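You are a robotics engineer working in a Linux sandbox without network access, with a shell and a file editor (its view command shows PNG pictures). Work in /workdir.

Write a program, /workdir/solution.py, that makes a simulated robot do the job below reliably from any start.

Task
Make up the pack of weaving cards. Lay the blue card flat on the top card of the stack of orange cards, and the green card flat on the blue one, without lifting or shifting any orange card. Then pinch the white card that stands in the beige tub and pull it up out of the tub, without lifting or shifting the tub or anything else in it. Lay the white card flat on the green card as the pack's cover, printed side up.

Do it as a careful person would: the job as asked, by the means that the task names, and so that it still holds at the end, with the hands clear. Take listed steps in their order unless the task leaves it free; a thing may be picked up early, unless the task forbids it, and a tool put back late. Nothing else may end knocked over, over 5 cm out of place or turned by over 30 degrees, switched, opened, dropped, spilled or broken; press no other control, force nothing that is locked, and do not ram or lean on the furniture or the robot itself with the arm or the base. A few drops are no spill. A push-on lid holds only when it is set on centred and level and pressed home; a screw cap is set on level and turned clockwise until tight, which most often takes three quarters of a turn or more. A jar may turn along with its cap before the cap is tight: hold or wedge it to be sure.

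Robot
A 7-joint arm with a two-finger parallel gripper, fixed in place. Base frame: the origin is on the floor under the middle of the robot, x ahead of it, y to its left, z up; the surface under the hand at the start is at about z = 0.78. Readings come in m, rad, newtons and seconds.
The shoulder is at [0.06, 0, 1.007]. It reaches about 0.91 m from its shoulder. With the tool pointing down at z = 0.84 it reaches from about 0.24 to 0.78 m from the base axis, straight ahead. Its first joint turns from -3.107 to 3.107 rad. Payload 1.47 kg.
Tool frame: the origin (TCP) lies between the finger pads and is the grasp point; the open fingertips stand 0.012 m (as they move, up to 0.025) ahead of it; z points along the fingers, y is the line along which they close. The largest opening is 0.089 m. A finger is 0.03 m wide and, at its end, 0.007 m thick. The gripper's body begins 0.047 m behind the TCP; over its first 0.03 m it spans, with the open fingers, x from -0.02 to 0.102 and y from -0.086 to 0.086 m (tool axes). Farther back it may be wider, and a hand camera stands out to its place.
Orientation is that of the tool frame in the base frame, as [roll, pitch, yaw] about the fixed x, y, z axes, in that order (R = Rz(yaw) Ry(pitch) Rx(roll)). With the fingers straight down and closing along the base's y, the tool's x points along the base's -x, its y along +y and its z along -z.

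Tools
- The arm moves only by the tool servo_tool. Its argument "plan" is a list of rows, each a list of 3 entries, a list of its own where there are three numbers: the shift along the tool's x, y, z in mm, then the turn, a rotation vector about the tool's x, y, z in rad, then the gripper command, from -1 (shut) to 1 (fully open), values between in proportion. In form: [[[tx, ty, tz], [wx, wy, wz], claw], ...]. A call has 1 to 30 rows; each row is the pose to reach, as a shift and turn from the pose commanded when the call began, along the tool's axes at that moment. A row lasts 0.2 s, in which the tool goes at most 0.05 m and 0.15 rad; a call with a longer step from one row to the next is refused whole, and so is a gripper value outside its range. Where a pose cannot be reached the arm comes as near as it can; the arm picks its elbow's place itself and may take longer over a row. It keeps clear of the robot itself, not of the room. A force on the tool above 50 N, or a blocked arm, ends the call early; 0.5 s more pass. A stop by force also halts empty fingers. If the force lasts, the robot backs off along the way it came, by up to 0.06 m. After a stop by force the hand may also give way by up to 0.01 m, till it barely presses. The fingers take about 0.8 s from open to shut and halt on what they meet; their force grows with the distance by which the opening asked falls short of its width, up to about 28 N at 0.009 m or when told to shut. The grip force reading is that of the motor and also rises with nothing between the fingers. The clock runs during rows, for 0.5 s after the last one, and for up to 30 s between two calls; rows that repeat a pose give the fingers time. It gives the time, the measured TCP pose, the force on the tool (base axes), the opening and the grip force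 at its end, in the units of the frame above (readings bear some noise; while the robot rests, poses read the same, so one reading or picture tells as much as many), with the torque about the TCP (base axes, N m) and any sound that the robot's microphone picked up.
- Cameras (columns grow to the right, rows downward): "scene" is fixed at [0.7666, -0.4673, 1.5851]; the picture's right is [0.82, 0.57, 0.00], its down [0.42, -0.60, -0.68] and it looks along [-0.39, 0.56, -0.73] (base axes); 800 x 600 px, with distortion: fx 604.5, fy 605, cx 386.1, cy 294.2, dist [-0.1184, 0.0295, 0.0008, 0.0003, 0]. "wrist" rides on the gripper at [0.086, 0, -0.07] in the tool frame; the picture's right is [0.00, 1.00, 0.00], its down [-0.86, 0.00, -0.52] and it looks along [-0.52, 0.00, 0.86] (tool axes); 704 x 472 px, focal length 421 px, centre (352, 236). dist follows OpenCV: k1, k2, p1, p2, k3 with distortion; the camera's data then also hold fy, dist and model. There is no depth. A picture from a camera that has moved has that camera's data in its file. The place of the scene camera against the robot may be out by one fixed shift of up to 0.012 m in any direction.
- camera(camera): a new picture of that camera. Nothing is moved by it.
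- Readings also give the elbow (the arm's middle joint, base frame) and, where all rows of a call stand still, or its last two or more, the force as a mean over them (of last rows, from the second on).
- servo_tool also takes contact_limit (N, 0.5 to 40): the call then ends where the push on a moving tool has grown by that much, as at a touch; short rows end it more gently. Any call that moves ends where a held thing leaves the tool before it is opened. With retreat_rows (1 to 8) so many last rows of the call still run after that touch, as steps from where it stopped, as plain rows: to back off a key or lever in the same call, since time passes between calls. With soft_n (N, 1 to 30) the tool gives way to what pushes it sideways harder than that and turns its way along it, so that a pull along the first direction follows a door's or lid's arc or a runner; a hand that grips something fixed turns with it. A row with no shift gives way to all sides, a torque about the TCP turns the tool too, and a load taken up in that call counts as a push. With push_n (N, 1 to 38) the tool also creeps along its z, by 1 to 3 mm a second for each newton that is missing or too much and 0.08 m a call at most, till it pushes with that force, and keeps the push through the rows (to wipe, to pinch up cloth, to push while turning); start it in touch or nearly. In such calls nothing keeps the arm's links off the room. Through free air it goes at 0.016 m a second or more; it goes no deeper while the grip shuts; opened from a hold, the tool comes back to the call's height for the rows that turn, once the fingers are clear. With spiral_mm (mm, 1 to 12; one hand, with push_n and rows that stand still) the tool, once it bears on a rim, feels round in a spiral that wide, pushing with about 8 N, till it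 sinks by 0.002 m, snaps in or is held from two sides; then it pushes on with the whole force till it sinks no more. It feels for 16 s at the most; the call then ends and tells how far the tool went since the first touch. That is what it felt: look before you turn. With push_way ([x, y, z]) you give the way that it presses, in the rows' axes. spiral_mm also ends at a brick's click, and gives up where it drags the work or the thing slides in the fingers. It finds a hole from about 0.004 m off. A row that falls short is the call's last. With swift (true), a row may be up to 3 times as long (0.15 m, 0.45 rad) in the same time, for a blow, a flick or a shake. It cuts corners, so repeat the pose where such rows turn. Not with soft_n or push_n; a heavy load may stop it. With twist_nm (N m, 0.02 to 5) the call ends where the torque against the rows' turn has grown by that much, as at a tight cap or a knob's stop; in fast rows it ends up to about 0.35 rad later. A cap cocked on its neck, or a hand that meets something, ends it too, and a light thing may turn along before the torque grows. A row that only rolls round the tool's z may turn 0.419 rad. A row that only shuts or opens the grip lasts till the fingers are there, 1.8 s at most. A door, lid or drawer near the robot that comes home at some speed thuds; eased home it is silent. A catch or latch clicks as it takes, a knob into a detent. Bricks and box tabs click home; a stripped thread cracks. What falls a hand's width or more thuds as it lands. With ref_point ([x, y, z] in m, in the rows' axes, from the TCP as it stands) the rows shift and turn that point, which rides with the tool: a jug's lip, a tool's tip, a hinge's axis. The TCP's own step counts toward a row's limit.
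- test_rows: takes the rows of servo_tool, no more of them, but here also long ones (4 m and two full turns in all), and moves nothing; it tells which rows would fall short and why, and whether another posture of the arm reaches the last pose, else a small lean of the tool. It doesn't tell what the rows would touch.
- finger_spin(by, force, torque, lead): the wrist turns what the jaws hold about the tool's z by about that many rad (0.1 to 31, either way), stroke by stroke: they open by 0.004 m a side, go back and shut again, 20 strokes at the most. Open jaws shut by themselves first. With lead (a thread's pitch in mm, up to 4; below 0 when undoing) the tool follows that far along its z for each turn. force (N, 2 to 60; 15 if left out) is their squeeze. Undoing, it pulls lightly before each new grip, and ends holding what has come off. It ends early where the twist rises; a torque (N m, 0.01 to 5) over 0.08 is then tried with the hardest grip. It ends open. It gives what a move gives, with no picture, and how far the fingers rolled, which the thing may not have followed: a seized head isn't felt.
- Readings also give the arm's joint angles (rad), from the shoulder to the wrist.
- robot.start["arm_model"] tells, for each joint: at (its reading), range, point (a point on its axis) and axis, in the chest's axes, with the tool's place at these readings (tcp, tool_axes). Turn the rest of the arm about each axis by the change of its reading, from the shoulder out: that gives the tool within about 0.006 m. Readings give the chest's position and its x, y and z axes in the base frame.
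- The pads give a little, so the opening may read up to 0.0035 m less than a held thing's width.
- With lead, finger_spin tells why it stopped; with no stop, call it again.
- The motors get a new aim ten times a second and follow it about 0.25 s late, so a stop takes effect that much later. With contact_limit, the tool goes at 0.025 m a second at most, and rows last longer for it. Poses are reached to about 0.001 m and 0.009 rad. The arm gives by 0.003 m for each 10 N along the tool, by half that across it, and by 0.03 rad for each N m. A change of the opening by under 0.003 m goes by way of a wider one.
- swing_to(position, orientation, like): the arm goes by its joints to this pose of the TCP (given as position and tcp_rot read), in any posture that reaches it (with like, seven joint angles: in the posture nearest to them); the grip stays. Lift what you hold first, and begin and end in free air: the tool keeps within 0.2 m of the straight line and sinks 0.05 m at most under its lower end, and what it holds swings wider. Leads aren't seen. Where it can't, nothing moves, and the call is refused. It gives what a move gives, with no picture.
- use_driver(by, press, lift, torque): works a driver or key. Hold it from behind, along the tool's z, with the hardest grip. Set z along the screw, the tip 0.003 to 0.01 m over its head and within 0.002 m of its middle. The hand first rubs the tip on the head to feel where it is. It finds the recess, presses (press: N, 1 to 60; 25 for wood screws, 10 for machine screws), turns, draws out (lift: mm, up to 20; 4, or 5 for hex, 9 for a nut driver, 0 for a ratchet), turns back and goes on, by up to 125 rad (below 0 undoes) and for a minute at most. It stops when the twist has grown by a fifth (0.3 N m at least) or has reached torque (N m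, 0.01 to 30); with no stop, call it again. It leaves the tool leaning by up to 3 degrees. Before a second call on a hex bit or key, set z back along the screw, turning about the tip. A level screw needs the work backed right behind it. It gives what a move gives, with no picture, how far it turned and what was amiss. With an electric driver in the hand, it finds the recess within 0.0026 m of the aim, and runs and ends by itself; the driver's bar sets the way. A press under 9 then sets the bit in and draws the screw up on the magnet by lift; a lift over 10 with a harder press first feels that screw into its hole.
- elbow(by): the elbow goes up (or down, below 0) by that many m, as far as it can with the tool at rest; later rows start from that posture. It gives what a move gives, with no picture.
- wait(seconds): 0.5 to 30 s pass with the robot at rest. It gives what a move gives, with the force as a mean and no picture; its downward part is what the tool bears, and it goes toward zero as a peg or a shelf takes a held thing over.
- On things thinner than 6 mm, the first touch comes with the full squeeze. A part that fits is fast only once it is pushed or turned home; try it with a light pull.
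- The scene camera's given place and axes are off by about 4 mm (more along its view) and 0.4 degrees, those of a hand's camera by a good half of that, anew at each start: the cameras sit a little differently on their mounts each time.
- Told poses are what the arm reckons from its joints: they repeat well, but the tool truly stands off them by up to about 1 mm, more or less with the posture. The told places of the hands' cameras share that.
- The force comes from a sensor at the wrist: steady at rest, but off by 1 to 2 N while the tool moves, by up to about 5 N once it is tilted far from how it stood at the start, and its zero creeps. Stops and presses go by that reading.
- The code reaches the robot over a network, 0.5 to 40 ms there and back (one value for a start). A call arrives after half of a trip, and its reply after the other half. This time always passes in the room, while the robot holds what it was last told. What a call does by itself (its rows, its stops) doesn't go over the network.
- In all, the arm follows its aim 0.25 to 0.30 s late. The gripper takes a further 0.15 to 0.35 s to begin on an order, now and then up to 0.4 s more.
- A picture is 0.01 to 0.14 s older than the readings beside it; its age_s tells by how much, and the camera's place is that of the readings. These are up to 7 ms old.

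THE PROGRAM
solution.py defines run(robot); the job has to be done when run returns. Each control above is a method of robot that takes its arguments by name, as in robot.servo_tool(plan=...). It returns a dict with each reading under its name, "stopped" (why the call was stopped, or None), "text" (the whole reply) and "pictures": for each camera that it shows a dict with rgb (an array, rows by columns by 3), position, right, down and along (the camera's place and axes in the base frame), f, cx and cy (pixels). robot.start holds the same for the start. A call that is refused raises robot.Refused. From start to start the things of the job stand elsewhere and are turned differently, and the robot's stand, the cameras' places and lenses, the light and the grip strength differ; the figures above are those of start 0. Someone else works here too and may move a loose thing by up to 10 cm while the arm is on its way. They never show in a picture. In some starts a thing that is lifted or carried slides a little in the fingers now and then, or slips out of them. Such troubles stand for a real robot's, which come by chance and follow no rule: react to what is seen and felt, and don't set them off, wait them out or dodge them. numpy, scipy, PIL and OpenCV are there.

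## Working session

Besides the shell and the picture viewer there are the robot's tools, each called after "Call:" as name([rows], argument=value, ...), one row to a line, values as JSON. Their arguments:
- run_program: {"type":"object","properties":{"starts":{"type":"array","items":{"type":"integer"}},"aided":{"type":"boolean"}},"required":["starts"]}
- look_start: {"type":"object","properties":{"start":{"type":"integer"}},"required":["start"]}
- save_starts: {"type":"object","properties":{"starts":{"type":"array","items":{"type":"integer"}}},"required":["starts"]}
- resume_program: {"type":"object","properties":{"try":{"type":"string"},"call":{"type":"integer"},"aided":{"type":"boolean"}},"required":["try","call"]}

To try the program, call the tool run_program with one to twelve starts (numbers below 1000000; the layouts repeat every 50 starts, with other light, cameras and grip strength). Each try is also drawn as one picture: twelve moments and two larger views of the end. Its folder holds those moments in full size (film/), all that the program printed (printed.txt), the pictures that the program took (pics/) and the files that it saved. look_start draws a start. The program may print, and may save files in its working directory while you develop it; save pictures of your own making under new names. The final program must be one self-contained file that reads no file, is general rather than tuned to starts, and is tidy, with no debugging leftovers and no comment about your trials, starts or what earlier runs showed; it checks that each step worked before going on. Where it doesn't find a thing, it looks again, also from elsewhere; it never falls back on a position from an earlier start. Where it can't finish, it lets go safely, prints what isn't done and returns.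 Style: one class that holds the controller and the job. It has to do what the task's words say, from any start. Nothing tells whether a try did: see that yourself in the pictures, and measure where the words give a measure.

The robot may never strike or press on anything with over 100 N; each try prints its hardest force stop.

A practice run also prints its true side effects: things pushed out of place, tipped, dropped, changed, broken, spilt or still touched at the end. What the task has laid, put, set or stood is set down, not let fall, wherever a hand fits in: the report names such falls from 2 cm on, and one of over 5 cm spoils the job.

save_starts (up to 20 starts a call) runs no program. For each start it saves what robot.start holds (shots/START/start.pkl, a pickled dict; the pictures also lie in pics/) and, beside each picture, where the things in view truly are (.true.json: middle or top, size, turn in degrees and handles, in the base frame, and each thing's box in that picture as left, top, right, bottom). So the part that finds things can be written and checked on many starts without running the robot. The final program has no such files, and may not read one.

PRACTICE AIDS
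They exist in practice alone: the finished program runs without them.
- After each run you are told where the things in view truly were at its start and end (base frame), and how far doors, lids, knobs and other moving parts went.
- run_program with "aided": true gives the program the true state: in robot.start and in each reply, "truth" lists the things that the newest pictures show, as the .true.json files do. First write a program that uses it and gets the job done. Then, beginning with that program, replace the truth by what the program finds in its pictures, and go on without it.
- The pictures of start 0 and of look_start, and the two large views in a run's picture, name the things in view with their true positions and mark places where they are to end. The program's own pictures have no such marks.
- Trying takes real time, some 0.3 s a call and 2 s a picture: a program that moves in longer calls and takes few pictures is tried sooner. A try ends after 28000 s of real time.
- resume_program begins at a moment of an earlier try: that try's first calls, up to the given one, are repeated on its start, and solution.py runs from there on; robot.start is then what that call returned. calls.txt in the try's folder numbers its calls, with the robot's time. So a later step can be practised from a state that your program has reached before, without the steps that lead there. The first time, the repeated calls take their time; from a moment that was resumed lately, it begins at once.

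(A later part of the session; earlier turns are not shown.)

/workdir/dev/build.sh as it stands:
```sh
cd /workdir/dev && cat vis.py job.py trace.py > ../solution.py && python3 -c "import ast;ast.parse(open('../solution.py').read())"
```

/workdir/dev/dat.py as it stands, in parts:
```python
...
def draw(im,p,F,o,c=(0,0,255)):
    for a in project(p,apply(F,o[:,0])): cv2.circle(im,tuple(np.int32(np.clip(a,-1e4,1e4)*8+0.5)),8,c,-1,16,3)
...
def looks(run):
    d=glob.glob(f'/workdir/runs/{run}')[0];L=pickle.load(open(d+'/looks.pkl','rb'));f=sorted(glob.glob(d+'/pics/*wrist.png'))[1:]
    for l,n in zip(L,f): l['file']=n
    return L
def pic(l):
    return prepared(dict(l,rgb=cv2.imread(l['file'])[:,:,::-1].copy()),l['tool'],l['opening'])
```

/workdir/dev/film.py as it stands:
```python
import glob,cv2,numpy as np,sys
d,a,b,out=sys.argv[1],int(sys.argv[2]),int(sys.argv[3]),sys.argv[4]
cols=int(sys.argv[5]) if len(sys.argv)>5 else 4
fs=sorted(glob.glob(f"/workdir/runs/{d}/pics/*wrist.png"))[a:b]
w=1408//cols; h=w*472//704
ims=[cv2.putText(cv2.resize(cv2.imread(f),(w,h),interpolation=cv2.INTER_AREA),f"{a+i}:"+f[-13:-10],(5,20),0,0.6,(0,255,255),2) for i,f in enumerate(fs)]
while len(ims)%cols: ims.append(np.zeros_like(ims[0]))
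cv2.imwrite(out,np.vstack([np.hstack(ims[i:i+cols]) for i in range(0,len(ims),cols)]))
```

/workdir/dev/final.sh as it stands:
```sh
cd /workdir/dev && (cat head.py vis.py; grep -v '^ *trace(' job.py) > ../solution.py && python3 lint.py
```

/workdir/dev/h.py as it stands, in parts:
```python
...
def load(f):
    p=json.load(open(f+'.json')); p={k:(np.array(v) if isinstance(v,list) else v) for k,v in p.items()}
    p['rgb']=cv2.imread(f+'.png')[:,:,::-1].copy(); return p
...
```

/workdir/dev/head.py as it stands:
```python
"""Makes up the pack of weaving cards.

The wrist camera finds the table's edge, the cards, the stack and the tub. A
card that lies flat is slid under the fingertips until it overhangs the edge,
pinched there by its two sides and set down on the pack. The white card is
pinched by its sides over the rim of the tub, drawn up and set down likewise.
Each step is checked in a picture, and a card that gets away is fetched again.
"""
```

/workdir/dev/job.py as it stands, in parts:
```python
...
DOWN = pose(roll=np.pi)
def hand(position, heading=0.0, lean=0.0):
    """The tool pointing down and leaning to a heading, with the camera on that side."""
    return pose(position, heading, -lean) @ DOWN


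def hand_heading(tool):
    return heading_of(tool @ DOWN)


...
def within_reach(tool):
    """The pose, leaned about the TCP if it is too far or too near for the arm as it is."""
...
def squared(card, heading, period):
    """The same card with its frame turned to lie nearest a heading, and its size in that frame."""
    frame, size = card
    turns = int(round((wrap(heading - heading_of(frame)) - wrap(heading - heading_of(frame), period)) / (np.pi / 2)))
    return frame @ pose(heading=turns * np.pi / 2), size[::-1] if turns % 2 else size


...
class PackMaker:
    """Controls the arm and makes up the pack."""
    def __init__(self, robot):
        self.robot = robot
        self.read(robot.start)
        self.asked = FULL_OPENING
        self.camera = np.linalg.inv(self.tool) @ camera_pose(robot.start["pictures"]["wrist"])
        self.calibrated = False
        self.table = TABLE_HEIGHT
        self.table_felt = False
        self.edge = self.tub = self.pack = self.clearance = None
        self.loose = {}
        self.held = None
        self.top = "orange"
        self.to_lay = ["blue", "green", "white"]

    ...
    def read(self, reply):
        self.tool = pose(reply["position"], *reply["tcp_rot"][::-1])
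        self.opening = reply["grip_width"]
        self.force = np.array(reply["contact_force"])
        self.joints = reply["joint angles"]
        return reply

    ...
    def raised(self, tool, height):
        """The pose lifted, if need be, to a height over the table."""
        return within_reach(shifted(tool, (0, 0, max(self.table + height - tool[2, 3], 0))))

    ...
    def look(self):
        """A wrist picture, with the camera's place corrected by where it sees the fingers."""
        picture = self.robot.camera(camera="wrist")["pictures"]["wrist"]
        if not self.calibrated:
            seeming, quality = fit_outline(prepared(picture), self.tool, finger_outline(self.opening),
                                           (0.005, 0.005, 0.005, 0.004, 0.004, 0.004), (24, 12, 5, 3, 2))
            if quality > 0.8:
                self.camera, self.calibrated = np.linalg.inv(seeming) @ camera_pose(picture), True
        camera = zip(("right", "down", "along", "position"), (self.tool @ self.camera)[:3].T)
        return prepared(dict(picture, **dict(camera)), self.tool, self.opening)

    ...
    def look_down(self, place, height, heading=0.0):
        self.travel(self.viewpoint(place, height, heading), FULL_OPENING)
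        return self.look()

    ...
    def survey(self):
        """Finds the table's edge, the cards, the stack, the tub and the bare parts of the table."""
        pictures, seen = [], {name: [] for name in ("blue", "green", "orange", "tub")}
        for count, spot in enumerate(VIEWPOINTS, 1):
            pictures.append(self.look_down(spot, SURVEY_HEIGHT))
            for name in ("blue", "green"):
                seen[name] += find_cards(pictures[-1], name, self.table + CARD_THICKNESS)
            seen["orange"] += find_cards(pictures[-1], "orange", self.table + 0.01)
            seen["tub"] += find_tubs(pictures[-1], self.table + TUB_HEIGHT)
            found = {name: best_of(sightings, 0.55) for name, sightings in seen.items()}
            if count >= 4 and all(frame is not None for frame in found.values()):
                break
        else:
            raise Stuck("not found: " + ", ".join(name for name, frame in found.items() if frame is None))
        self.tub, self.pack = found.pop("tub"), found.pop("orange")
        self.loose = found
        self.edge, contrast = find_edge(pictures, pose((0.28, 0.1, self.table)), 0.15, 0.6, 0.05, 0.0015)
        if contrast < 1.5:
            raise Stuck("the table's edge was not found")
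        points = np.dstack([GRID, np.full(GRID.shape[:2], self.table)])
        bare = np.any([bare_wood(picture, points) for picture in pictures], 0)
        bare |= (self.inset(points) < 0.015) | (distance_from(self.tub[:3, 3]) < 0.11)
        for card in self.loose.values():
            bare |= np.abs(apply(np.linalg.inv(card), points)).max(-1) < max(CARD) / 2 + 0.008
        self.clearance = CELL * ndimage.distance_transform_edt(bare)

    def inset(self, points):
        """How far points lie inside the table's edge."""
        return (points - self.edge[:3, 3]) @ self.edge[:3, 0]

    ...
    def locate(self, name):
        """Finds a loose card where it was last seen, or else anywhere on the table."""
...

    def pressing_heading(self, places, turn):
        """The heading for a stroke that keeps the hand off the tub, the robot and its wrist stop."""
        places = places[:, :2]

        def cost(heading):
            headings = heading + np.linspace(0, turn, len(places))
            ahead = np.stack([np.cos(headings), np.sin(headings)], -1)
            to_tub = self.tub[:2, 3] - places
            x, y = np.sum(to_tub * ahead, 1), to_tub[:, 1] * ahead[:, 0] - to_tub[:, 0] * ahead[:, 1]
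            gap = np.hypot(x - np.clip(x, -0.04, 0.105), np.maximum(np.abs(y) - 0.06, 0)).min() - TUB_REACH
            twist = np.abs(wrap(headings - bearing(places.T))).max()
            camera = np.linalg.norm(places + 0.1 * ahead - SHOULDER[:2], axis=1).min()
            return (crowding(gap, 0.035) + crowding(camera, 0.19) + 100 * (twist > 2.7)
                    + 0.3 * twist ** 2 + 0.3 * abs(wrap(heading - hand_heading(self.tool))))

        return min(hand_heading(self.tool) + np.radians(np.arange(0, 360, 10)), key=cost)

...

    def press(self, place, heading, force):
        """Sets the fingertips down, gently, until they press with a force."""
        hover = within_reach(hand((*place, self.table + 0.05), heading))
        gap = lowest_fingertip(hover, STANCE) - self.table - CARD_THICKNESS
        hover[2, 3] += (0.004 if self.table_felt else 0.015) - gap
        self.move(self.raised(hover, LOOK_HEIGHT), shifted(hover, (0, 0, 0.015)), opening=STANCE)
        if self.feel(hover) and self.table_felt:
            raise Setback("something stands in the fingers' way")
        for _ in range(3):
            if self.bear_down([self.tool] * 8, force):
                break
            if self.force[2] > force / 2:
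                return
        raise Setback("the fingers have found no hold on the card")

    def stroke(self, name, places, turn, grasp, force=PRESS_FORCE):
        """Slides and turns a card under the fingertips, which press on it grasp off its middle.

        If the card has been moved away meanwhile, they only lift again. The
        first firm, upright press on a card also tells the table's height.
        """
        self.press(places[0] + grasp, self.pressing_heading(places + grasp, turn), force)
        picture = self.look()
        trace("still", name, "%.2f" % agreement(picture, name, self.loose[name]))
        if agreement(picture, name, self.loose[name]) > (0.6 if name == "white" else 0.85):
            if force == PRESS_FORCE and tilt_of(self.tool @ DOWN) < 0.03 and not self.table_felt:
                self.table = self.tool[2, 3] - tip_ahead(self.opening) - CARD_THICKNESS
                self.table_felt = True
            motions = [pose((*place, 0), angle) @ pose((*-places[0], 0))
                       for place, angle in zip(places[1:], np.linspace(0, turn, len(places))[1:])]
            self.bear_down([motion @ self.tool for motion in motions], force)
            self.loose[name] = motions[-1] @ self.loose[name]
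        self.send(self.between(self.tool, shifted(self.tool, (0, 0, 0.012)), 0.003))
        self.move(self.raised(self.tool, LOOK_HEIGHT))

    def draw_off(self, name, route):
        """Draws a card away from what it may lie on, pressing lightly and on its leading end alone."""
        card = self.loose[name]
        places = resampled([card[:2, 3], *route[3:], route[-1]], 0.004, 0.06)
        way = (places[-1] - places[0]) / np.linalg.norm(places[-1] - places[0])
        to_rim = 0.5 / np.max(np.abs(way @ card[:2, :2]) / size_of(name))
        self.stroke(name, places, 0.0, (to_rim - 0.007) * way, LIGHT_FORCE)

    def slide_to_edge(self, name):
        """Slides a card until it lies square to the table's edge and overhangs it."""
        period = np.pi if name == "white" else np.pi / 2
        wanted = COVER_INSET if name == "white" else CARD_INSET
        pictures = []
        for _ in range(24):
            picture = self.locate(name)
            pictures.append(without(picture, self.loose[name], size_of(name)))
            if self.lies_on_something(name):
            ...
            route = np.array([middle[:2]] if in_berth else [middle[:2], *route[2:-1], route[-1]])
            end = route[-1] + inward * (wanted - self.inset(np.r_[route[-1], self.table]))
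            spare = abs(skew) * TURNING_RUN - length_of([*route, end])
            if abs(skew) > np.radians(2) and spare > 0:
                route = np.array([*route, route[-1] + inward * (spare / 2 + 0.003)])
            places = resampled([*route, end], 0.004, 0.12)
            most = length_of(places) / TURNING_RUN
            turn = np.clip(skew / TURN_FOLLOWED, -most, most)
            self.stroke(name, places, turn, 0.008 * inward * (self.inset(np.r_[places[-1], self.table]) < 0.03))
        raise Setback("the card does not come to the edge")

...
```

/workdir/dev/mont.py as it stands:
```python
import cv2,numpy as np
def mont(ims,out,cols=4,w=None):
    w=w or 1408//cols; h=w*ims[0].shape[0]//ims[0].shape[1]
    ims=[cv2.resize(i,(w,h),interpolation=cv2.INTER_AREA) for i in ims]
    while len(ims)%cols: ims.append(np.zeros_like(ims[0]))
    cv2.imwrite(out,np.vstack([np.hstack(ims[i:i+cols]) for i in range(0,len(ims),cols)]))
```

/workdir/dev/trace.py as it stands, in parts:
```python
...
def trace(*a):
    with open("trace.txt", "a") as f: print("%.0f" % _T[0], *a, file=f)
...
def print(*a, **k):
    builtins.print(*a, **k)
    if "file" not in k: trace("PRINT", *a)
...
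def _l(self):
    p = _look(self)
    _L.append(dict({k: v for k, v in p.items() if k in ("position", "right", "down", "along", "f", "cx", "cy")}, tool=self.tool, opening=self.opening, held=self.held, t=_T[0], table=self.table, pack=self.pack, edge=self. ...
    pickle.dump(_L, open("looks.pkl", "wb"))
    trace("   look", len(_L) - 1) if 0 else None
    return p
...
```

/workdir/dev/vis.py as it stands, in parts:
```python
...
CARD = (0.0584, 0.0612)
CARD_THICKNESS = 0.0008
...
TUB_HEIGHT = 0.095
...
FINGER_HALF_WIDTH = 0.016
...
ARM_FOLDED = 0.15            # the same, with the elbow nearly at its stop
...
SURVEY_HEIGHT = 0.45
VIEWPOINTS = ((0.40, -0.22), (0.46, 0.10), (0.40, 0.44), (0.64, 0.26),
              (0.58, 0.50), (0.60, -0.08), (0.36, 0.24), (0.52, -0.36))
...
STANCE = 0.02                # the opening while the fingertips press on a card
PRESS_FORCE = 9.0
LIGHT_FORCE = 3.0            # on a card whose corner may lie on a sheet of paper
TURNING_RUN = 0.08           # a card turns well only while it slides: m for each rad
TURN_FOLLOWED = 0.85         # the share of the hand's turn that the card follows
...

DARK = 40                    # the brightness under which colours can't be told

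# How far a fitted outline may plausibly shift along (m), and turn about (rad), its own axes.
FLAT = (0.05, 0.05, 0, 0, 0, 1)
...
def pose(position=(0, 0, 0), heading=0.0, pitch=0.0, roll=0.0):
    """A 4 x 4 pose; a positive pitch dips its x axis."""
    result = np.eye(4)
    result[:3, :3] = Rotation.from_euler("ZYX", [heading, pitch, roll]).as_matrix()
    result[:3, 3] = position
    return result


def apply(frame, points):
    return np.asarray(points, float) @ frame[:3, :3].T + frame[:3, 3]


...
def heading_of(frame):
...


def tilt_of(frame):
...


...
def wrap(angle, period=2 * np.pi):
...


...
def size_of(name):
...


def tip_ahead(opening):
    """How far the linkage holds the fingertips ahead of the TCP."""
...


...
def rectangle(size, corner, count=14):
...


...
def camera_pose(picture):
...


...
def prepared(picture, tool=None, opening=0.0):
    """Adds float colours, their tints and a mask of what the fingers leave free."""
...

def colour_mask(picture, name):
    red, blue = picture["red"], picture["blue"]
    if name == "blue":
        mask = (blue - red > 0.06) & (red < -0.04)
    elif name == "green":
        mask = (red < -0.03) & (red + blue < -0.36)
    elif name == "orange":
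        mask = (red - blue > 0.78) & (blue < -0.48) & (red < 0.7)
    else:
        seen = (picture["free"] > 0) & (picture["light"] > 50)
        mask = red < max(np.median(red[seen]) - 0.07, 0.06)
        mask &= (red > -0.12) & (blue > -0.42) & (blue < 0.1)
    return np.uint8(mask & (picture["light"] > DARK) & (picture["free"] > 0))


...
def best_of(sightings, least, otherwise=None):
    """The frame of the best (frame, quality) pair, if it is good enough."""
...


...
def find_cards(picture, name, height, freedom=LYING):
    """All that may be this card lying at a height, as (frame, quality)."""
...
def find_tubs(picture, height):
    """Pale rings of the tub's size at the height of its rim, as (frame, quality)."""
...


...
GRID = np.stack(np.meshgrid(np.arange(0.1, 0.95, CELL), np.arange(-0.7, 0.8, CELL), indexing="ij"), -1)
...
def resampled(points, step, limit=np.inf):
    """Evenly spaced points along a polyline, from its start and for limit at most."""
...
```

```bash
cd /workdir/dev; cp job.py job_058.py; cp vis.py vis_058.py
python3 - <<'E'
v=open("vis.py").read()
v=v.replace("DARK = 40                    # the brightness under which colours can't be told\n",
"DARK = 40                    # the brightness under which colours can't be told\nWOOD = (0.145, -0.27)        # the table's red and blue tints in plain light\n")
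v=v.replace('''def colour_mask(picture, name):''','''def colour_cast(pictures):
    """How the light and the camera shift the tints, judged by the wood that fills most of the pictures."""
    tints = [np.dstack([picture["red"], picture["blue"]])[(picture["free"] > 0) & (picture["light"] > DARK)]
             for picture in pictures]
    return np.median(np.concatenate(tints), 0) - np.float32(WOOD)


def balanced(picture, cast):
    return dict(picture, red=picture["red"] - cast[0], blue=picture["blue"] - cast[1])


def colour_mask(picture, name):''')
v=v.replace("mask = (blue - red > 0.06) & (red < -0.04)","mask = (blue - red > 0.12) & (red < -0.06)")
v=v.replace("LIGHT_FORCE = 3.0            # on a card whose corner may lie on a sheet of paper\n",
"RIM_FORCE = 5.0              # on the rim of a card whose other end may lie on a sheet of paper\nRIM_TILT = np.radians(4)\nRIM_OVERHANG = 0.003\n")
open("vis.py","w").write(v)
s=open("job.py").read()
s=s.replace("        self.calibrated = False\n","        self.calibrated = False\n        self.cast = np.zeros(2, np.float32)\n")
s=s.replace("return prepared(dict(picture, **dict(camera)), self.tool, self.opening)","return balanced(prepared(dict(picture, **dict(camera)), self.tool, self.opening), self.cast)")
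old=s[s.index('        pictures, seen = [], {name'):s.index('            found = {name: best_of(sightings, 0.55)')]
new='''        pictures = [self.look_down(spot, SURVEY_HEIGHT) for spot in VIEWPOINTS[:4]]
        cast = colour_cast(pictures)
        self.cast, pictures = self.cast + cast, [balanced(picture, cast) for picture in pictures]
        trace("cast", self.cast)
        seen = {name: [] for name in ("blue", "green", "orange", "tub")}
        for index, spot in enumerate(VIEWPOINTS):
            if index == len(pictures):
                pictures.append(self.look_down(spot, SURVEY_HEIGHT))
            for name in ("blue", "green"):
                seen[name] += find_cards(pictures[index], name, self.table + CARD_THICKNESS)
            seen["orange"] += find_cards(pictures[index], "orange", self.table + 0.01)
            seen["tub"] += find_tubs(pictures[index], self.table + TUB_HEIGHT)
'''
s=s.replace(old,new)
s=s.replace("if count >= 4 and all(frame is not None","if index + 1 == len(pictures) and all(frame is not None")
# strokes
s=s.replace('''    def pressing_heading(self, places, turn):
        """The heading for a stroke that keeps the hand off the tub, the robot and its wrist stop."""''','''    def pressing_heading(self, places, turn, choices=None):
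        """The heading for a stroke that keeps the hand off the tub, the robot and its wrist stop."""''')
s=s.replace('''        return min(hand_heading(self.tool) + np.radians(np.arange(0, 360, 10)), key=cost)''','''        return min(choices or hand_heading(self.tool) + np.radians(np.arange(0, 360, 10)), key=cost)''')
s=s.replace('''    def press(self, place, heading, force):
        """Sets the fingertips down, gently, until they press with a force."""
        hover = within_reach(hand((*place, self.table + 0.05), heading))''','''    def press(self, stance, force):
        """Sets the fingertips down from a pose, gently, until they press with a force."""
        hover = within_reach(self.raised(stance, 0.05))''')
s=s.replace("hover = within_reach(self.raised(stance, 0.05))","hover = self.raised(stance, 0.05)")
s=s.replace('''    def stroke(self, name, places, turn, grasp, force=PRESS_FORCE):
        """Slides and turns a card under the fingertips, which press on it grasp off its middle.
''','''    def stroke(self, name, places, turn, stance, force):
        """Slides and turns a card under the fingertips, which come down on it in a stance.
''')
s=s.replace("self.press(places[0] + grasp, self.pressing_heading(places + grasp, turn), force)","self.press(stance, force)")
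s=s.replace('(0.6 if name == "white" else 0.85)','(0.6 if name == "white" else 0.75)')
s=s.replace("if force == PRESS_FORCE and tilt_of(self.tool @ DOWN) < 0.03 and not self.table_felt:","if tilt_of(self.tool @ DOWN) < 0.03 and not self.table_felt:")
s=s.replace("first firm, upright press","first upright press")
old=s[s.index("    def draw_off(self, name, route):"):s.index("    def slide_to_edge(self, name):")]
new='''    def draw_off(self, name, route):
        """Draws a card away from what it may lie on; the tilted fingertips bear on its leading rim alone."""
        places = resampled([self.loose[name][:2, 3], *route[3:], route[-1]], 0.004, 0.06)
        way = places[-1] - places[0]
        card, size = squared((self.loose[name], size_of(name)), np.arctan2(way[1], way[0]), np.pi / 2)
        rim, outward = card @ pose((size[0] / 2, 0, 0), 0, RIM_TILT), heading_of(card)
        heading = self.pressing_heading(places + (rim - card)[:2, 3], 0.0, (outward, outward + np.pi))
        stance = rim @ hand((RIM_OVERHANG - FINGER_HALF_WIDTH, 0, tip_ahead(STANCE)), heading - outward)
        self.stroke(name, places, 0.0, stance, RIM_FORCE)

'''
s=s.replace(old,new)
s=s.replace('''            self.stroke(name, places, turn, 0.008 * inward * (self.inset(np.r_[places[-1], self.table]) < 0.03))
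''','''            grasps = places + 0.008 * inward * (self.inset(np.r_[places[-1], self.table]) < 0.03)
            stance = hand((*grasps[0], self.table), self.pressing_heading(grasps, turn))
            self.stroke(name, places, turn, stance, PRESS_FORCE)
''')
open("job.py","w").write(s)
t=open("trace.py").read()
t=t.replace("table=self.table,","table=self.table, cast=self.cast,")
open("trace.py","w").write(t)
d=open("dat.py").read()
d=d.replace("    return prepared(dict(l,rgb=cv2.imread(l['file'])[:,:,::-1].copy()),l['tool'],l['opening'])","    return balanced(prepared(dict(l,rgb=cv2.imread(l['file'])[:,:,::-1].copy()),l['tool'],l['opening']),l.get('cast',np.zeros(2,np.float32)))")
open("dat.py","w").write(d)
E
diff job_058.py job.py | grep -c '^>' ; sh final.sh; sh build.sh; cat exp9.py | head -40
```

```text
36
1267 lines

# test: let the blue card go once, over the green one
_carry = PackMaker.carry
_done = []
def _c(self, name):
    if _done: return _carry(self, name)
    _done.append(1)
    off = {0: (0.03, 0.02), 1: (-0.025, -0.02), 2: (0.005, 0.008)}[round(self.pack[1, 3] * 20 - 0.42) % 3]
    self.move(self.holding_at(pose((*(self.loose["green"][:2, 3] + off), self.table + 0.045), 0.1)))
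    trace("TEST drop", off)
    self.grip(0.07); self.grip(0.05)
    raise Setback("test drop")
PackMaker.carry = _c
def run(robot):
    m = PackMaker(robot); m.to_lay = ["blue", "green"]; m.run()
```

Call:
run_program(starts=[134])

```text
start 134: the program ran to its end; ended at 849 s after 609 calls; force stops 0; side effects: none; picture: runs/060_start134/film.png
truly, at the start (base frame, m): blue card blank middle [0.366, 0.399, 0.78], turned 125.0 degrees; weaving card middle [0.699, 0.321, 0.789], turned -83.0 degrees; green card blank middle [0.497, 0.382, 0.781], turned 36.0 degrees; pasteboard stock card middle [0.349, 0.094, 0.845], turned 146.0 degrees; waste tub middle [0.327, 0.109, 0.828], turned 55.0 degrees; brass bead bangle middle [0.327, 0.109, 0.787], turned 55.0 degrees; bead scale tare button middle [0.604, -0.275, 0.799], slid to -0.0 (shut 0.0, open 0.002); bead box lid middle [0.621, 0.173, 0.805], turned to -0.0 degrees (shut 0.0, open 170.0); red bead box middle [0.621, 0.17, 0.792], turned -91.0 degrees; measuring jug middle [0.76, -0.078, 0.852], turned 180.0 degrees; bead dish middle [0.45, -0.37, 0.796], turned -90.0 degrees
truly, at the end (base frame, m): pasteboard stock card middle [0.698, 0.321, 0.792], turned 7.0 degrees; waste tub middle [0.327, 0.109, 0.828], turned 55.0 degrees; brass bead bangle middle [0.327, 0.109, 0.787], turned 55.0 degrees; bead box lid middle [0.621, 0.173, 0.805], turned to -0.0 degrees (shut 0.0, open 170.0); red bead box middle [0.621, 0.17, 0.792], turned -91.0 degrees; threading chart middle [0.584, 0.37, 0.78], its own corners [[0.53, 0.461, 0.78], [0.521, 0.285, 0.78], [0.639, 0.28, 0.78], [0.648, 0.455, 0.78]], 100% lying open; black bead bag middle [0.73, 0.115, 0.786], turned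 -90.0 degrees; gold bugle bead bag middle [0.73, 0.166, 0.783], turned -90.0 degrees; clear seed bead bag middle [0.732, 0.232, 0.783], turned -90.0 degrees; measuring jug middle [0.76, -0.078, 0.852], turned 180.0 degrees
truly, parts that move: bead scale tare button slides from 0 (shut) to 2 (open) mm: -0 at the start, -0 to -0 on the way, -0 at the end; bead box lid turns from 0 (shut) to 170 (open) degrees: -0 at the start, -0 to -0 on the way, -0 at the end
The green card: the card does not come to the edge.
The green card: the card does not come to the edge.
The pack is made up: blue, green and the white cover.
```

```bash
cd /workdir; cp dev/clean_058.py solution.py; cut -c1-150 runs/060_start134/trace.txt | sed -n 1,34p; grep "green at" runs/060_start134/trace.txt | awk 'NR%6==0' | cut -c1-130
```

```text
14 cast [-0.078  0.091]
20 on pack top orange [-0.721 -0.843  1.177]
20 edge [0.222 0.1   0.78 ] tub [0.327 0.109 0.875] pack [0.699 0.321 0.791] 6.738373103464501
25 blue at [0.366 0.399 0.781] inset 144.5 skew -35.0 berth [0.26 0.4 ] table 0.7800 overlap 0.00 room 60
31 still blue -0.09
36 blue at [0.335 0.346 0.781] inset 113.1 skew -27.8 berth [0.26 0.38] table 0.7800 overlap 0.00 room 48
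41 still blue 1.00
50 blue at [0.252 0.36  0.781] inset 31.4 skew -2.2 berth [0.26 0.38] table 0.7800 overlap 0.00 room 50
55 still blue 1.00
59 blue at [0.231 0.359 0.781] inset 10.0 skew 0.1 berth [0.26 0.38] table 0.7800 overlap 0.00 room 50
66 before pinch [-0.169 -0.31   0.   ] q 0.98
70 pinch 0.0580 of 0.0584 [ 0.4  0.  -0.4]
73 hold [0.36  0.357 0.393] [ 0.123 -2.084  0.129] q 1.00 w 0.0580
78 hold [-0.001  0.011  0.103] [-0.072  0.233  0.03 ] q 1.00 w 0.0580
78 dip 9.0 lacking -0.0
78 hold [ 0.051 -0.03   0.045] [ 0.352  0.159 -0.114] q 1.00 w 0.0580
78 dip 9.5 lacking -0.5
80 down [-0.733  0.74   0.027] [ 0.4  0.  -0.6] [0.164, 0.74, 0.401, 1.627, -0.908, 0.511, 1.019]
85 on pack top orange None
85 laid blue [(array([-1.018,  0.698,  0.   ]), 1, 0.91)]
89 green at [0.498 0.382 0.781] inset 276.6 skew -36.5 berth [0.26 0.38] table 0.7800 overlap 0.00 room 10
94 still green 1.00
101 green at [0.497 0.383 0.781] inset 276.2 skew -36.5 berth [0.26 0.38] table 0.7800 overlap 0.00 room 11
106 still green 1.00
112 green at [0.496 0.383 0.781] inset 275.4 skew -36.4 berth [0.26 0.38] table 0.7800 overlap 0.00 room 11
117 still green 1.00
123 green at [0.498 0.385 0.781] inset 277.4 skew -36.6 berth [0.26 0.38] table 0.7800 overlap 0.00 room 10
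128 still green 1.00
136 green at [0.496 0.384 0.781] inset 275.1 skew -36.5 berth [0.26 0.38] table 0.7800 overlap 0.00 room 12
141 still green 1.00
147 green at [0.496 0.384 0.781] inset 274.6 skew -36.7 berth [0.26 0.38] table 0.7800 overlap 0.00 room 12
152 still green 1.00
159 green at [0.494 0.385 0.781] inset 273.4 skew -36.8 berth [0.26 0.38] table 0.7800 overlap 0.00 room 13
164 still green 1.00
147 green at [0.496 0.384 0.781] inset 274.6 skew -36.7 berth [0.26 0.38] table 0.7800 overlap 0.00 room 12
215 green at [0.492 0.387 0.781] inset 271.4 skew -37.3 berth [0.26 0.39] table 0.7800 overlap 0.00 room 15
285 green at [0.488 0.391 0.781] inset 267.3 skew -37.6 berth [0.26 0.39] table 0.7800 overlap 0.00 room 16
352 green at [0.486 0.394 0.781] inset 264.8 skew -38.6 berth [0.26 0.39] table 0.7800 overlap 0.00 room 16
423 green at [0.484 0.399 0.781] inset 263.3 skew -38.9 berth [0.26 0.4 ] table 0.7800 overlap 0.00 room 14
490 green at [0.482 0.402 0.781] inset 260.6 skew -39.3 berth [0.26 0.4 ] table 0.7800 overlap 0.00 room 14
558 green at [0.477 0.406 0.781] inset 255.8 skew -40.6 berth [0.26 0.41] table 0.7800 overlap 0.00 room 14
626 green at [0.472 0.411 0.781] inset 251.4 skew -41.0 berth [0.26 0.41] table 0.7800 overlap 0.00 room 16
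698 green at [0.47  0.415 0.781] inset 249.2 skew -41.8 berth [0.26 0.41] table 0.7800 overlap 0.00 room 18
770 green at [0.228 0.397 0.781] inset 7.1 skew -0.1 berth [0.26 0.4 ] table 0.7800 overlap 0.00 room 86
```

```bash
cd /workdir/dev; awk '$1>88 && $1<113' ../runs/060_start134/joints.txt | sed 's/\] \[[^]]*\] \[[^]]*\] \[/] [/' ; cat > t_a4.py <<'E'
from dat import *
L=looks('060_start134'); ims=[]
for l in L:
    if 93<l['t']<107:
        im=cv2.imread(l['file']);c=l['loose']['green'];draw(im,l,c,rectangle(CARD,0.007))
        ims.append(im)
        h=l['opening']/2
        tips=apply(np.linalg.inv(c)@l['tool'],[(x,y,tip_ahead(l['opening'])) for x in(-.016,.016) for y in(-h,h)])
        print(l['t'],(tips*1000).round(2).tolist())
mont(ims[:2],'m0.png',2)
E
python3 t_a4.py; awk '$2>84 && $2<96' ../runs/060_start134/calls.txt
```

```text
88.8 [0.498, 0.382, 0.8989] [-0.2, -0.3, -0.6] 0.02 0.0
90.7 [0.4827, 0.372, 0.8269] [-0.5, 0.1, 0.0] 0.02 0.1
92.2 [0.4837, 0.3704, 0.8095] [-0.2, -0.1, -0.5] 0.02 0.1
94.3 [0.484, 0.3709, 0.8066] [0.0, -1.2, 4.6] 0.02 0.0
97.9 [0.4257, 0.3693, 0.8062] [2.9, 0.6, 5.2] 0.02 0.2
99.5 [0.4233, 0.3688, 0.8155] [-0.1, -0.1, -0.4] 0.02 0.1
100.6 [0.4231, 0.3687, 0.9008] [-0.3, -0.6, -0.4] 0.02 0.0
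102.2 [0.483, 0.3719, 0.8248] [-0.2, -0.2, -0.1] 0.02 0.0
103.5 [0.4832, 0.3713, 0.8107] [0.0, 0.1, -0.5] 0.02 0.0
105.6 [0.4834, 0.3724, 0.8066] [-1.1, -1.5, 4.9] 0.02 0.1
109.2 [0.4253, 0.3697, 0.8062] [2.7, 1.1, 5.3] 0.02 0.0
110.7 [0.4234, 0.3687, 0.8148] [-0.3, 0.0, -0.5] 0.02 0.0
111.8 [0.4234, 0.369, 0.9] [-0.3, -0.3, -0.4] 0.02 0.1
94.3 [[-31.7, 9.41, -0.22], [-31.7, -10.59, -0.25], [0.23, 9.41, 1.96], [0.23, -10.59, 1.93]]
100.6 [[-32.57, 9.64, 93.9], [-32.57, -10.36, 93.89], [-0.66, 9.64, 96.24], [-0.66, -10.36, 96.22]]
105.6 [[-31.42, 10.11, -0.21], [-31.44, -9.89, -0.2], [0.51, 10.08, 1.9], [0.49, -9.92, 1.91]]
65 84.8 s servo_tool
66 84.8 s camera
67 87.4 s servo_tool
68 88.8 s servo_tool
69 88.9 s camera
70 90.7 s servo_tool
71 92.2 s servo_tool
72 94.3 s servo_tool
73 94.4 s camera
```

View /workdir/dev/m0.png

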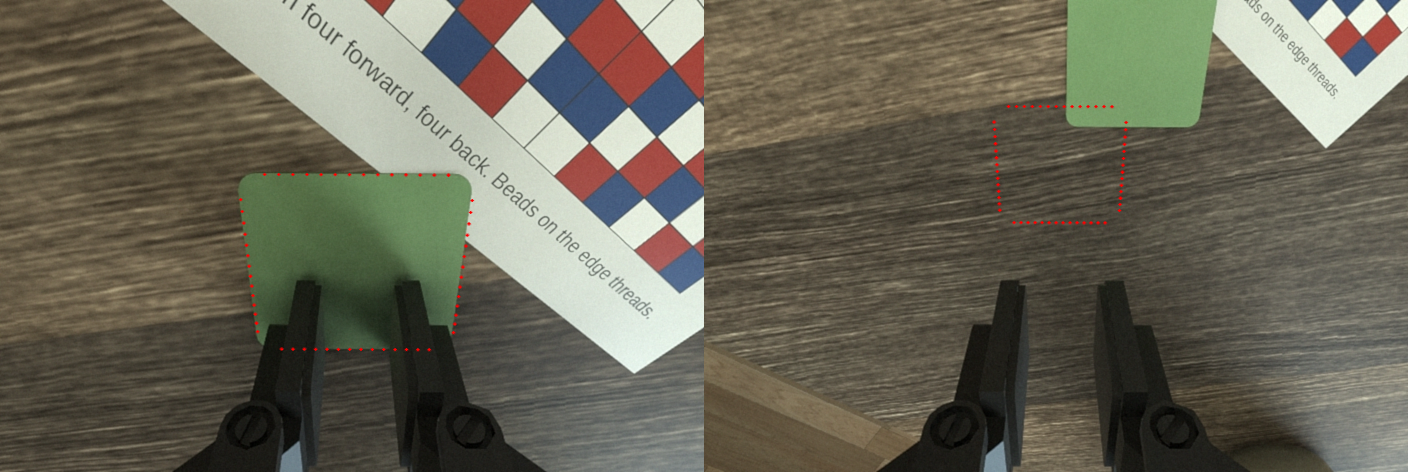

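```bash
cd /workdir/dev; cat > mkexp10.py <<'E'
import sys,pickle,numpy as np
from vis import camera_pose
over,tilt,force,run=map(float,sys.argv[1:5])
L=pickle.load(open('/workdir/runs/060_start134/looks.pkl','rb'))
l=[l for l in L if 88<l['t']<90][0]
A=lambda x:"np.array(%r)"%np.asarray(x).tolist()
src="".join(open(f).read() for f in("vis.py","job.py","trace.py"))
src+=f'''
RIM_OVERHANG={over/1000}; RIM_TILT=np.radians({tilt}); RIM_FORCE={force}
def run(robot):
    m=PackMaker(robot); m.camera={A(np.linalg.inv(l['tool'])@camera_pose(l))}; m.calibrated=True; m.cast=np.float32({l['cast'].tolist()})
    m.table={float(l['table'])}; m.table_felt=True; m.edge={A(l['edge'])}; m.tub={A(l['tub'])}; m.pack={A(l['pack'])}
    m.loose=dict(green={A(l['loose']['green'])}); m.clearance=np.ones(GRID.shape[:2]); m.asked=STANCE
    m.locate("green"); a=m.loose["green"]
    m.draw_off("green", np.array([a[:2,3]]*4+[a[:2,3]+(-{run/1000},0)]))
    m.locate("green"); b=m.loose["green"]
    print("card moved",(b-a)[:2,3]*1000,np.degrees(wrap(heading_of(b)-heading_of(a),np.pi/2)))
'''
open("/workdir/solution.py","w").write(src)
E
python3 mkexp10.py -5 4 4 60
```

```text
(no output)
```

Call:
resume_program(try="060_start134", call=68)

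```text
start 134: the program crashed; ended at 89 s after 0 calls; force stops 0; side effects: stock card doesn't lie flat; picture: runs/061_start134/film.png
truly, at the start (base frame, m): blue card blank middle [0.366, 0.399, 0.78], turned 125.0 degrees; weaving card middle [0.699, 0.321, 0.789], turned -83.0 degrees; green card blank middle [0.497, 0.382, 0.781], turned 36.0 degrees; pasteboard stock card middle [0.349, 0.094, 0.845], turned 146.0 degrees; waste tub middle [0.327, 0.109, 0.828], turned 55.0 degrees; brass bead bangle middle [0.327, 0.109, 0.787], turned 55.0 degrees; bead scale tare button middle [0.604, -0.275, 0.799], slid to -0.0 (shut 0.0, open 0.002); bead box lid middle [0.621, 0.173, 0.805], turned to -0.0 degrees (shut 0.0, open 170.0); red bead box middle [0.621, 0.17, 0.792], turned -91.0 degrees; measuring jug middle [0.76, -0.078, 0.852], turned 180.0 degrees; bead dish middle [0.45, -0.37, 0.796], turned -90.0 degrees
truly, at the end (base frame, m): blue card blank middle [0.698, 0.322, 0.79], turned 98.0 degrees; weaving card middle [0.699, 0.321, 0.789], turned -83.0 degrees; green card blank middle [0.497, 0.382, 0.781], turned 36.0 degrees; pasteboard stock card middle [0.349, 0.094, 0.845], turned 146.0 degrees; waste tub middle [0.327, 0.109, 0.828], turned 55.0 degrees; threading chart middle [0.583, 0.37, 0.78], its own corners [[0.527, 0.46, 0.78], [0.521, 0.284, 0.78], [0.639, 0.28, 0.78], [0.645, 0.456, 0.78]], 100% lying open; lace bobbin bag middle [0.629, 0.517, 0.789], turned -90.0 degrees; weaving card middle [0.699, 0.321, 0.789], turned -83.0 degrees; weaving card middle [0.699, 0.322, 0.788], turned -83.0 degrees; weaving card middle [0.701, 0.32, 0.784], turned -82.0 degrees; weaving card middle [0.702, 0.32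, 0.783], turned -80.0 degrees; drop spindle middle [0.72, 0.529, 0.796], turned -13.0 degrees; weaving card middle [0.703, 0.319, 0.781], turned -77.0 degrees; weaving card middle [0.703, 0.319, 0.78], turned -73.0 degrees; bead box lid middle [0.621, 0.173, 0.805], turned to -0.0 degrees (shut 0.0, open 170.0); red bead box middle [0.621, 0.17, 0.792], turned -91.0 degrees
truly, parts that move: bead scale tare button slides from 0 (shut) to 2 (open) mm: -0 at the start, -0 to -0 on the way, -0 at the end; bead box lid turns from 0 (shut) to 170 (open) degrees: -0 at the start, -0 to -0 on the way, -0 at the end
Traceback (most recent call last):
  File "solution.py", line 1307, in run
    m=PackMaker(robot); m.camera=np.array([[0.0015657753946736856, -0.85711782065314, -0.515102076558009, 0.08683691378460612], [0.9999908697387406, 0.003447823828790768, -0.0027178657177652395, -0.001262815939078954], [0.004196282470349785, -0.5150936264696525, 0.8571146212331041, -0.07189631086104942], [0.0, 0.0, 0.0, 1.0]]); m.calibrated=True; m.cast=np.float32([-0.07803875207901001, 0.0905228853225708])
  File "solution.py", line 629, in __init__
    self.camera = np.linalg.inv(self.tool) @ camera_pose(robot.start["pictures"]["wrist"])
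                                                         ~~~~~~~~~~~~~~~~~~~~~~~^^^^^^^^^
KeyError: 'wrist'
```

```bash
cd /workdir/dev; sed -i 's/^    m=PackMaker(robot); m.camera/    robot.start["pictures"]=robot.camera(camera="wrist")["pictures"]; m=PackMaker(robot); m.camera/' mkexp10.py; python3 mkexp10.py -5 4 4 60
```

```text
(no output)
```

Call:
resume_program(try="060_start134", call=68)

```text
start 134: the program ran to its end; ended at 100 s after 10 calls; force stops 0; side effects: stock card doesn't lie flat; picture: runs/062_start134/film.png
truly, at the start (base frame, m): blue card blank middle [0.366, 0.399, 0.78], turned 125.0 degrees; weaving card middle [0.699, 0.321, 0.789], turned -83.0 degrees; green card blank middle [0.497, 0.382, 0.781], turned 36.0 degrees; pasteboard stock card middle [0.349, 0.094, 0.845], turned 146.0 degrees; waste tub middle [0.327, 0.109, 0.828], turned 55.0 degrees; brass bead bangle middle [0.327, 0.109, 0.787], turned 55.0 degrees; bead scale tare button middle [0.604, -0.275, 0.799], slid to -0.0 (shut 0.0, open 0.002); bead box lid middle [0.621, 0.173, 0.805], turned to -0.0 degrees (shut 0.0, open 170.0); red bead box middle [0.621, 0.17, 0.792], turned -91.0 degrees; measuring jug middle [0.76, -0.078, 0.852], turned 180.0 degrees; bead dish middle [0.45, -0.37, 0.796], turned -90.0 degrees
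truly, at the end (base frame, m): blue card blank middle [0.698, 0.322, 0.79], turned 98.0 degrees; weaving card middle [0.699, 0.321, 0.789], turned -83.0 degrees; green card blank middle [0.453, 0.38, 0.78], turned 36.0 degrees; pasteboard stock card middle [0.349, 0.094, 0.845], turned 146.0 degrees; waste tub middle [0.327, 0.109, 0.828], turned 55.0 degrees; threading chart middle [0.581, 0.37, 0.78], its own corners [[0.525, 0.46, 0.78], [0.519, 0.284, 0.78], [0.637, 0.28, 0.78], [0.643, 0.456, 0.78]], 100% lying open; lace bobbin bag middle [0.629, 0.517, 0.789], turned -90.0 degrees; bead box lid middle [0.621, 0.173, 0.805], turned to -0.0 degrees (shut 0.0, open 170.0); weaving card middle [0.699, 0.321, 0.789], turned -83.0 degrees; weaving card middle [0.699, 0.322, 0.788], turned -83.0 degrees; weaving card middle [0.701, 0.32, 0.784], turned -82.0 degrees; weaving card middle [0.702, 0.32, 0.783], turned -80.0 degrees; weaving card middle [0.703, 0.319, 0.781], turned -77.0 degrees; red bead box middle [0.621, 0.17, 0.792], turned -91.0 degrees; weaving card middle [0.703, 0.319, 0.78], turned -73.0 degrees; drop spindle middle [0.72, 0.529, 0.796], turned -13.0 degrees
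truly, parts that move: bead scale tare button slides from 0 (shut) to 2 (open) mm: -0 at the start, -0 to -0 on the way, -0 at the end; bead box lid turns from 0 (shut) to 170 (open) degrees: -0 at the start, -0 to -0 on the way, -0 at the end
card moved [-44.04   -1.178] -0.33738505184004025
```

```bash
cd /workdir/dev; python3 mkexp10.py -7.5 4 4 60
```

```text
(no output)
```

Call:
resume_program(try="060_start134", call=68)

```text
start 134: the program ran to its end; ended at 100 s after 10 calls; force stops 0; side effects: stock card doesn't lie flat; picture: runs/063_start134/film.png
truly, at the start (base frame, m): blue card blank middle [0.366, 0.399, 0.78], turned 125.0 degrees; weaving card middle [0.699, 0.321, 0.789], turned -83.0 degrees; green card blank middle [0.497, 0.382, 0.781], turned 36.0 degrees; pasteboard stock card middle [0.349, 0.094, 0.845], turned 146.0 degrees; waste tub middle [0.327, 0.109, 0.828], turned 55.0 degrees; brass bead bangle middle [0.327, 0.109, 0.787], turned 55.0 degrees; bead scale tare button middle [0.604, -0.275, 0.799], slid to -0.0 (shut 0.0, open 0.002); bead box lid middle [0.621, 0.173, 0.805], turned to -0.0 degrees (shut 0.0, open 170.0); red bead box middle [0.621, 0.17, 0.792], turned -91.0 degrees; measuring jug middle [0.76, -0.078, 0.852], turned 180.0 degrees; bead dish middle [0.45, -0.37, 0.796], turned -90.0 degrees
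truly, at the end (base frame, m): blue card blank middle [0.698, 0.322, 0.79], turned 98.0 degrees; weaving card middle [0.699, 0.321, 0.789], turned -83.0 degrees; green card blank middle [0.459, 0.382, 0.78], turned 36.0 degrees; pasteboard stock card middle [0.349, 0.094, 0.845], turned 146.0 degrees; waste tub middle [0.327, 0.109, 0.828], turned 55.0 degrees; threading chart middle [0.583, 0.37, 0.78], its own corners [[0.527, 0.46, 0.78], [0.521, 0.284, 0.78], [0.638, 0.28, 0.78], [0.645, 0.456, 0.78]], 100% lying open; lace bobbin bag middle [0.629, 0.517, 0.789], turned -90.0 degrees; bead box lid middle [0.621, 0.173, 0.805], turned to -0.0 degrees (shut 0.0, open 170.0); weaving card middle [0.699, 0.321, 0.789], turned -83.0 degrees; weaving card middle [0.699, 0.322, 0.788], turned -83.0 degrees; weaving card middle [0.701, 0.32, 0.784], turned -82.0 degrees; weaving card middle [0.702, 0.32, 0.783], turned -80.0 degrees; weaving card middle [0.703, 0.319, 0.781], turned -77.0 degrees; weaving card middle [0.703, 0.319, 0.78], turned -73.0 degrees; drop spindle middle [0.72, 0.529, 0.796], turned -13.0 degrees; red bead box middle [0.621, 0.17, 0.792], turned -91.0 degrees
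truly, parts that move: bead scale tare button slides from 0 (shut) to 2 (open) mm: -0 at the start, -0 to -0 on the way, -0 at the end; bead box lid turns from 0 (shut) to 170 (open) degrees: -0 at the start, -0 to -0 on the way, -0 at the end
card moved [-37.63   0.29] -0.4604894471172975
```

```bash
cd /workdir/dev; python3 mkexp10.py -3 4 4 60
```

```text
(no output)
```

Call:
resume_program(try="060_start134", call=68)

```text
start 134: the program ran to its end; ended at 100 s after 10 calls; force stops 0; side effects: stock card doesn't lie flat; picture: runs/064_start134/film.png
truly, at the start (base frame, m): blue card blank middle [0.366, 0.399, 0.78], turned 125.0 degrees; weaving card middle [0.699, 0.321, 0.789], turned -83.0 degrees; green card blank middle [0.497, 0.382, 0.781], turned 36.0 degrees; pasteboard stock card middle [0.349, 0.094, 0.845], turned 146.0 degrees; waste tub middle [0.327, 0.109, 0.828], turned 55.0 degrees; brass bead bangle middle [0.327, 0.109, 0.787], turned 55.0 degrees; bead scale tare button middle [0.604, -0.275, 0.799], slid to -0.0 (shut 0.0, open 0.002); bead box lid middle [0.621, 0.173, 0.805], turned to -0.0 degrees (shut 0.0, open 170.0); red bead box middle [0.621, 0.17, 0.792], turned -91.0 degrees; measuring jug middle [0.76, -0.078, 0.852], turned 180.0 degrees; bead dish middle [0.45, -0.37, 0.796], turned -90.0 degrees
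truly, at the end (base frame, m): blue card blank middle [0.698, 0.322, 0.79], turned 98.0 degrees; weaving card middle [0.699, 0.321, 0.789], turned -83.0 degrees; green card blank middle [0.472, 0.381, 0.78], turned 36.0 degrees; pasteboard stock card middle [0.349, 0.094, 0.845], turned 146.0 degrees; waste tub middle [0.327, 0.109, 0.828], turned 55.0 degrees; threading chart middle [0.583, 0.37, 0.78], its own corners [[0.527, 0.46, 0.78], [0.521, 0.284, 0.78], [0.639, 0.28, 0.78], [0.645, 0.456, 0.78]], 100% lying open; lace bobbin bag middle [0.629, 0.517, 0.789], turned -90.0 degrees; bead box lid middle [0.621, 0.173, 0.805], turned to -0.0 degrees (shut 0.0, open 170.0); weaving card middle [0.699, 0.321, 0.789], turned -83.0 degrees; weaving card middle [0.699, 0.322, 0.788], turned -83.0 degrees; weaving card middle [0.701, 0.32, 0.784], turned -82.0 degrees; weaving card middle [0.702, 0.32, 0.783], turned -80.0 degrees; red bead box middle [0.621, 0.17, 0.792], turned -91.0 degrees; weaving card middle [0.703, 0.319, 0.781], turned -77.0 degrees; weaving card middle [0.703, 0.319, 0.78], turned -73.0 degrees; drop spindle middle [0.72, 0.529, 0.796], turned -13.0 degrees
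truly, parts that move: bead scale tare button slides from 0 (shut) to 2 (open) mm: -0 at the start, -0 to -0 on the way, -0 at the end; bead box lid turns from 0 (shut) to 170 (open) degrees: -0 at the start, -0 to -0 on the way, -0 at the end
card moved [-24.538  -1.101] -0.2515861546713499
```

```bash
cd /workdir/dev; python3 mkexp10.py -5 3 3.2 50
```

```text
(no output)
```

Call:
resume_program(try="060_start134", call=68)

```text
start 134: the program ran to its end; ended at 100 s after 10 calls; force stops 0; side effects: stock card doesn't lie flat; picture: runs/065_start134/film.png
truly, at the start (base frame, m): blue card blank middle [0.366, 0.399, 0.78], turned 125.0 degrees; weaving card middle [0.699, 0.321, 0.789], turned -83.0 degrees; green card blank middle [0.497, 0.382, 0.781], turned 36.0 degrees; pasteboard stock card middle [0.349, 0.094, 0.845], turned 146.0 degrees; waste tub middle [0.327, 0.109, 0.828], turned 55.0 degrees; brass bead bangle middle [0.327, 0.109, 0.787], turned 55.0 degrees; bead scale tare button middle [0.604, -0.275, 0.799], slid to -0.0 (shut 0.0, open 0.002); bead box lid middle [0.621, 0.173, 0.805], turned to -0.0 degrees (shut 0.0, open 170.0); red bead box middle [0.621, 0.17, 0.792], turned -91.0 degrees; measuring jug middle [0.76, -0.078, 0.852], turned 180.0 degrees; bead dish middle [0.45, -0.37, 0.796], turned -90.0 degrees
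truly, at the end (base frame, m): blue card blank middle [0.698, 0.322, 0.79], turned 98.0 degrees; weaving card middle [0.699, 0.321, 0.789], turned -83.0 degrees; green card blank middle [0.461, 0.382, 0.78], turned 36.0 degrees; pasteboard stock card middle [0.349, 0.094, 0.845], turned 146.0 degrees; waste tub middle [0.327, 0.109, 0.828], turned 55.0 degrees; threading chart middle [0.573, 0.371, 0.78], its own corners [[0.515, 0.46, 0.78], [0.512, 0.284, 0.78], [0.63, 0.282, 0.78], [0.633, 0.458, 0.78]], 100% lying open; lace bobbin bag middle [0.629, 0.517, 0.789], turned -90.0 degrees; weaving card middle [0.699, 0.321, 0.789], turned -83.0 degrees; weaving card middle [0.699, 0.322, 0.788], turned -83.0 degrees; bead box lid middle [0.621, 0.173, 0.805], turned to -0.0 degrees (shut 0.0, open 170.0); weaving card middle [0.701, 0.32, 0.784], turned -82.0 degrees; weaving card middle [0.702, 0.32, 0.783], turned -80.0 degrees; weaving card middle [0.703, 0.319, 0.781], turned -77.0 degrees; weaving card middle [0.703, 0.319, 0.78], turned -73.0 degrees; drop spindle middle [0.72, 0.529, 0.796], turned -13.0 degrees; red bead box middle [0.621, 0.17, 0.792], turned -91.0 degrees
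truly, parts that move: bead scale tare button slides from 0 (shut) to 2 (open) mm: -0 at the start, -0 to -0 on the way, -0 at the end; bead box lid turns from 0 (shut) to 170 (open) degrees: -0 at the start, -0 to -0 on the way, -0 at the end
card moved [-36.16    0.123] -0.8617540206388029
```

```bash
cd /workdir/dev; python3 - <<'E'
v=open("vis.py").read()
old=v[v.index("RIM_FORCE = "):v.index("TURNING_RUN = ")]
v=v.replace(old,"""RIM_FORCE = 4.0              # on a card whose trailing end may lie on a sheet of paper
RIM_TILT = np.radians(4)
RIM_INSET = 0.006
""")
open("vis.py","w").write(v)
s=open("job.py").read()
s=s.replace("hand((RIM_OVERHANG - FINGER_HALF_WIDTH, 0,","hand((-RIM_INSET - FINGER_HALF_WIDTH, 0,")
s=s.replace("the tilted fingertips bear on its leading rim alone.","the tilted fingertips press beside its leading rim alone.")
open("job.py","w").write(s)
E
sh final.sh; sh build.sh
```

```text
1267 lines
```

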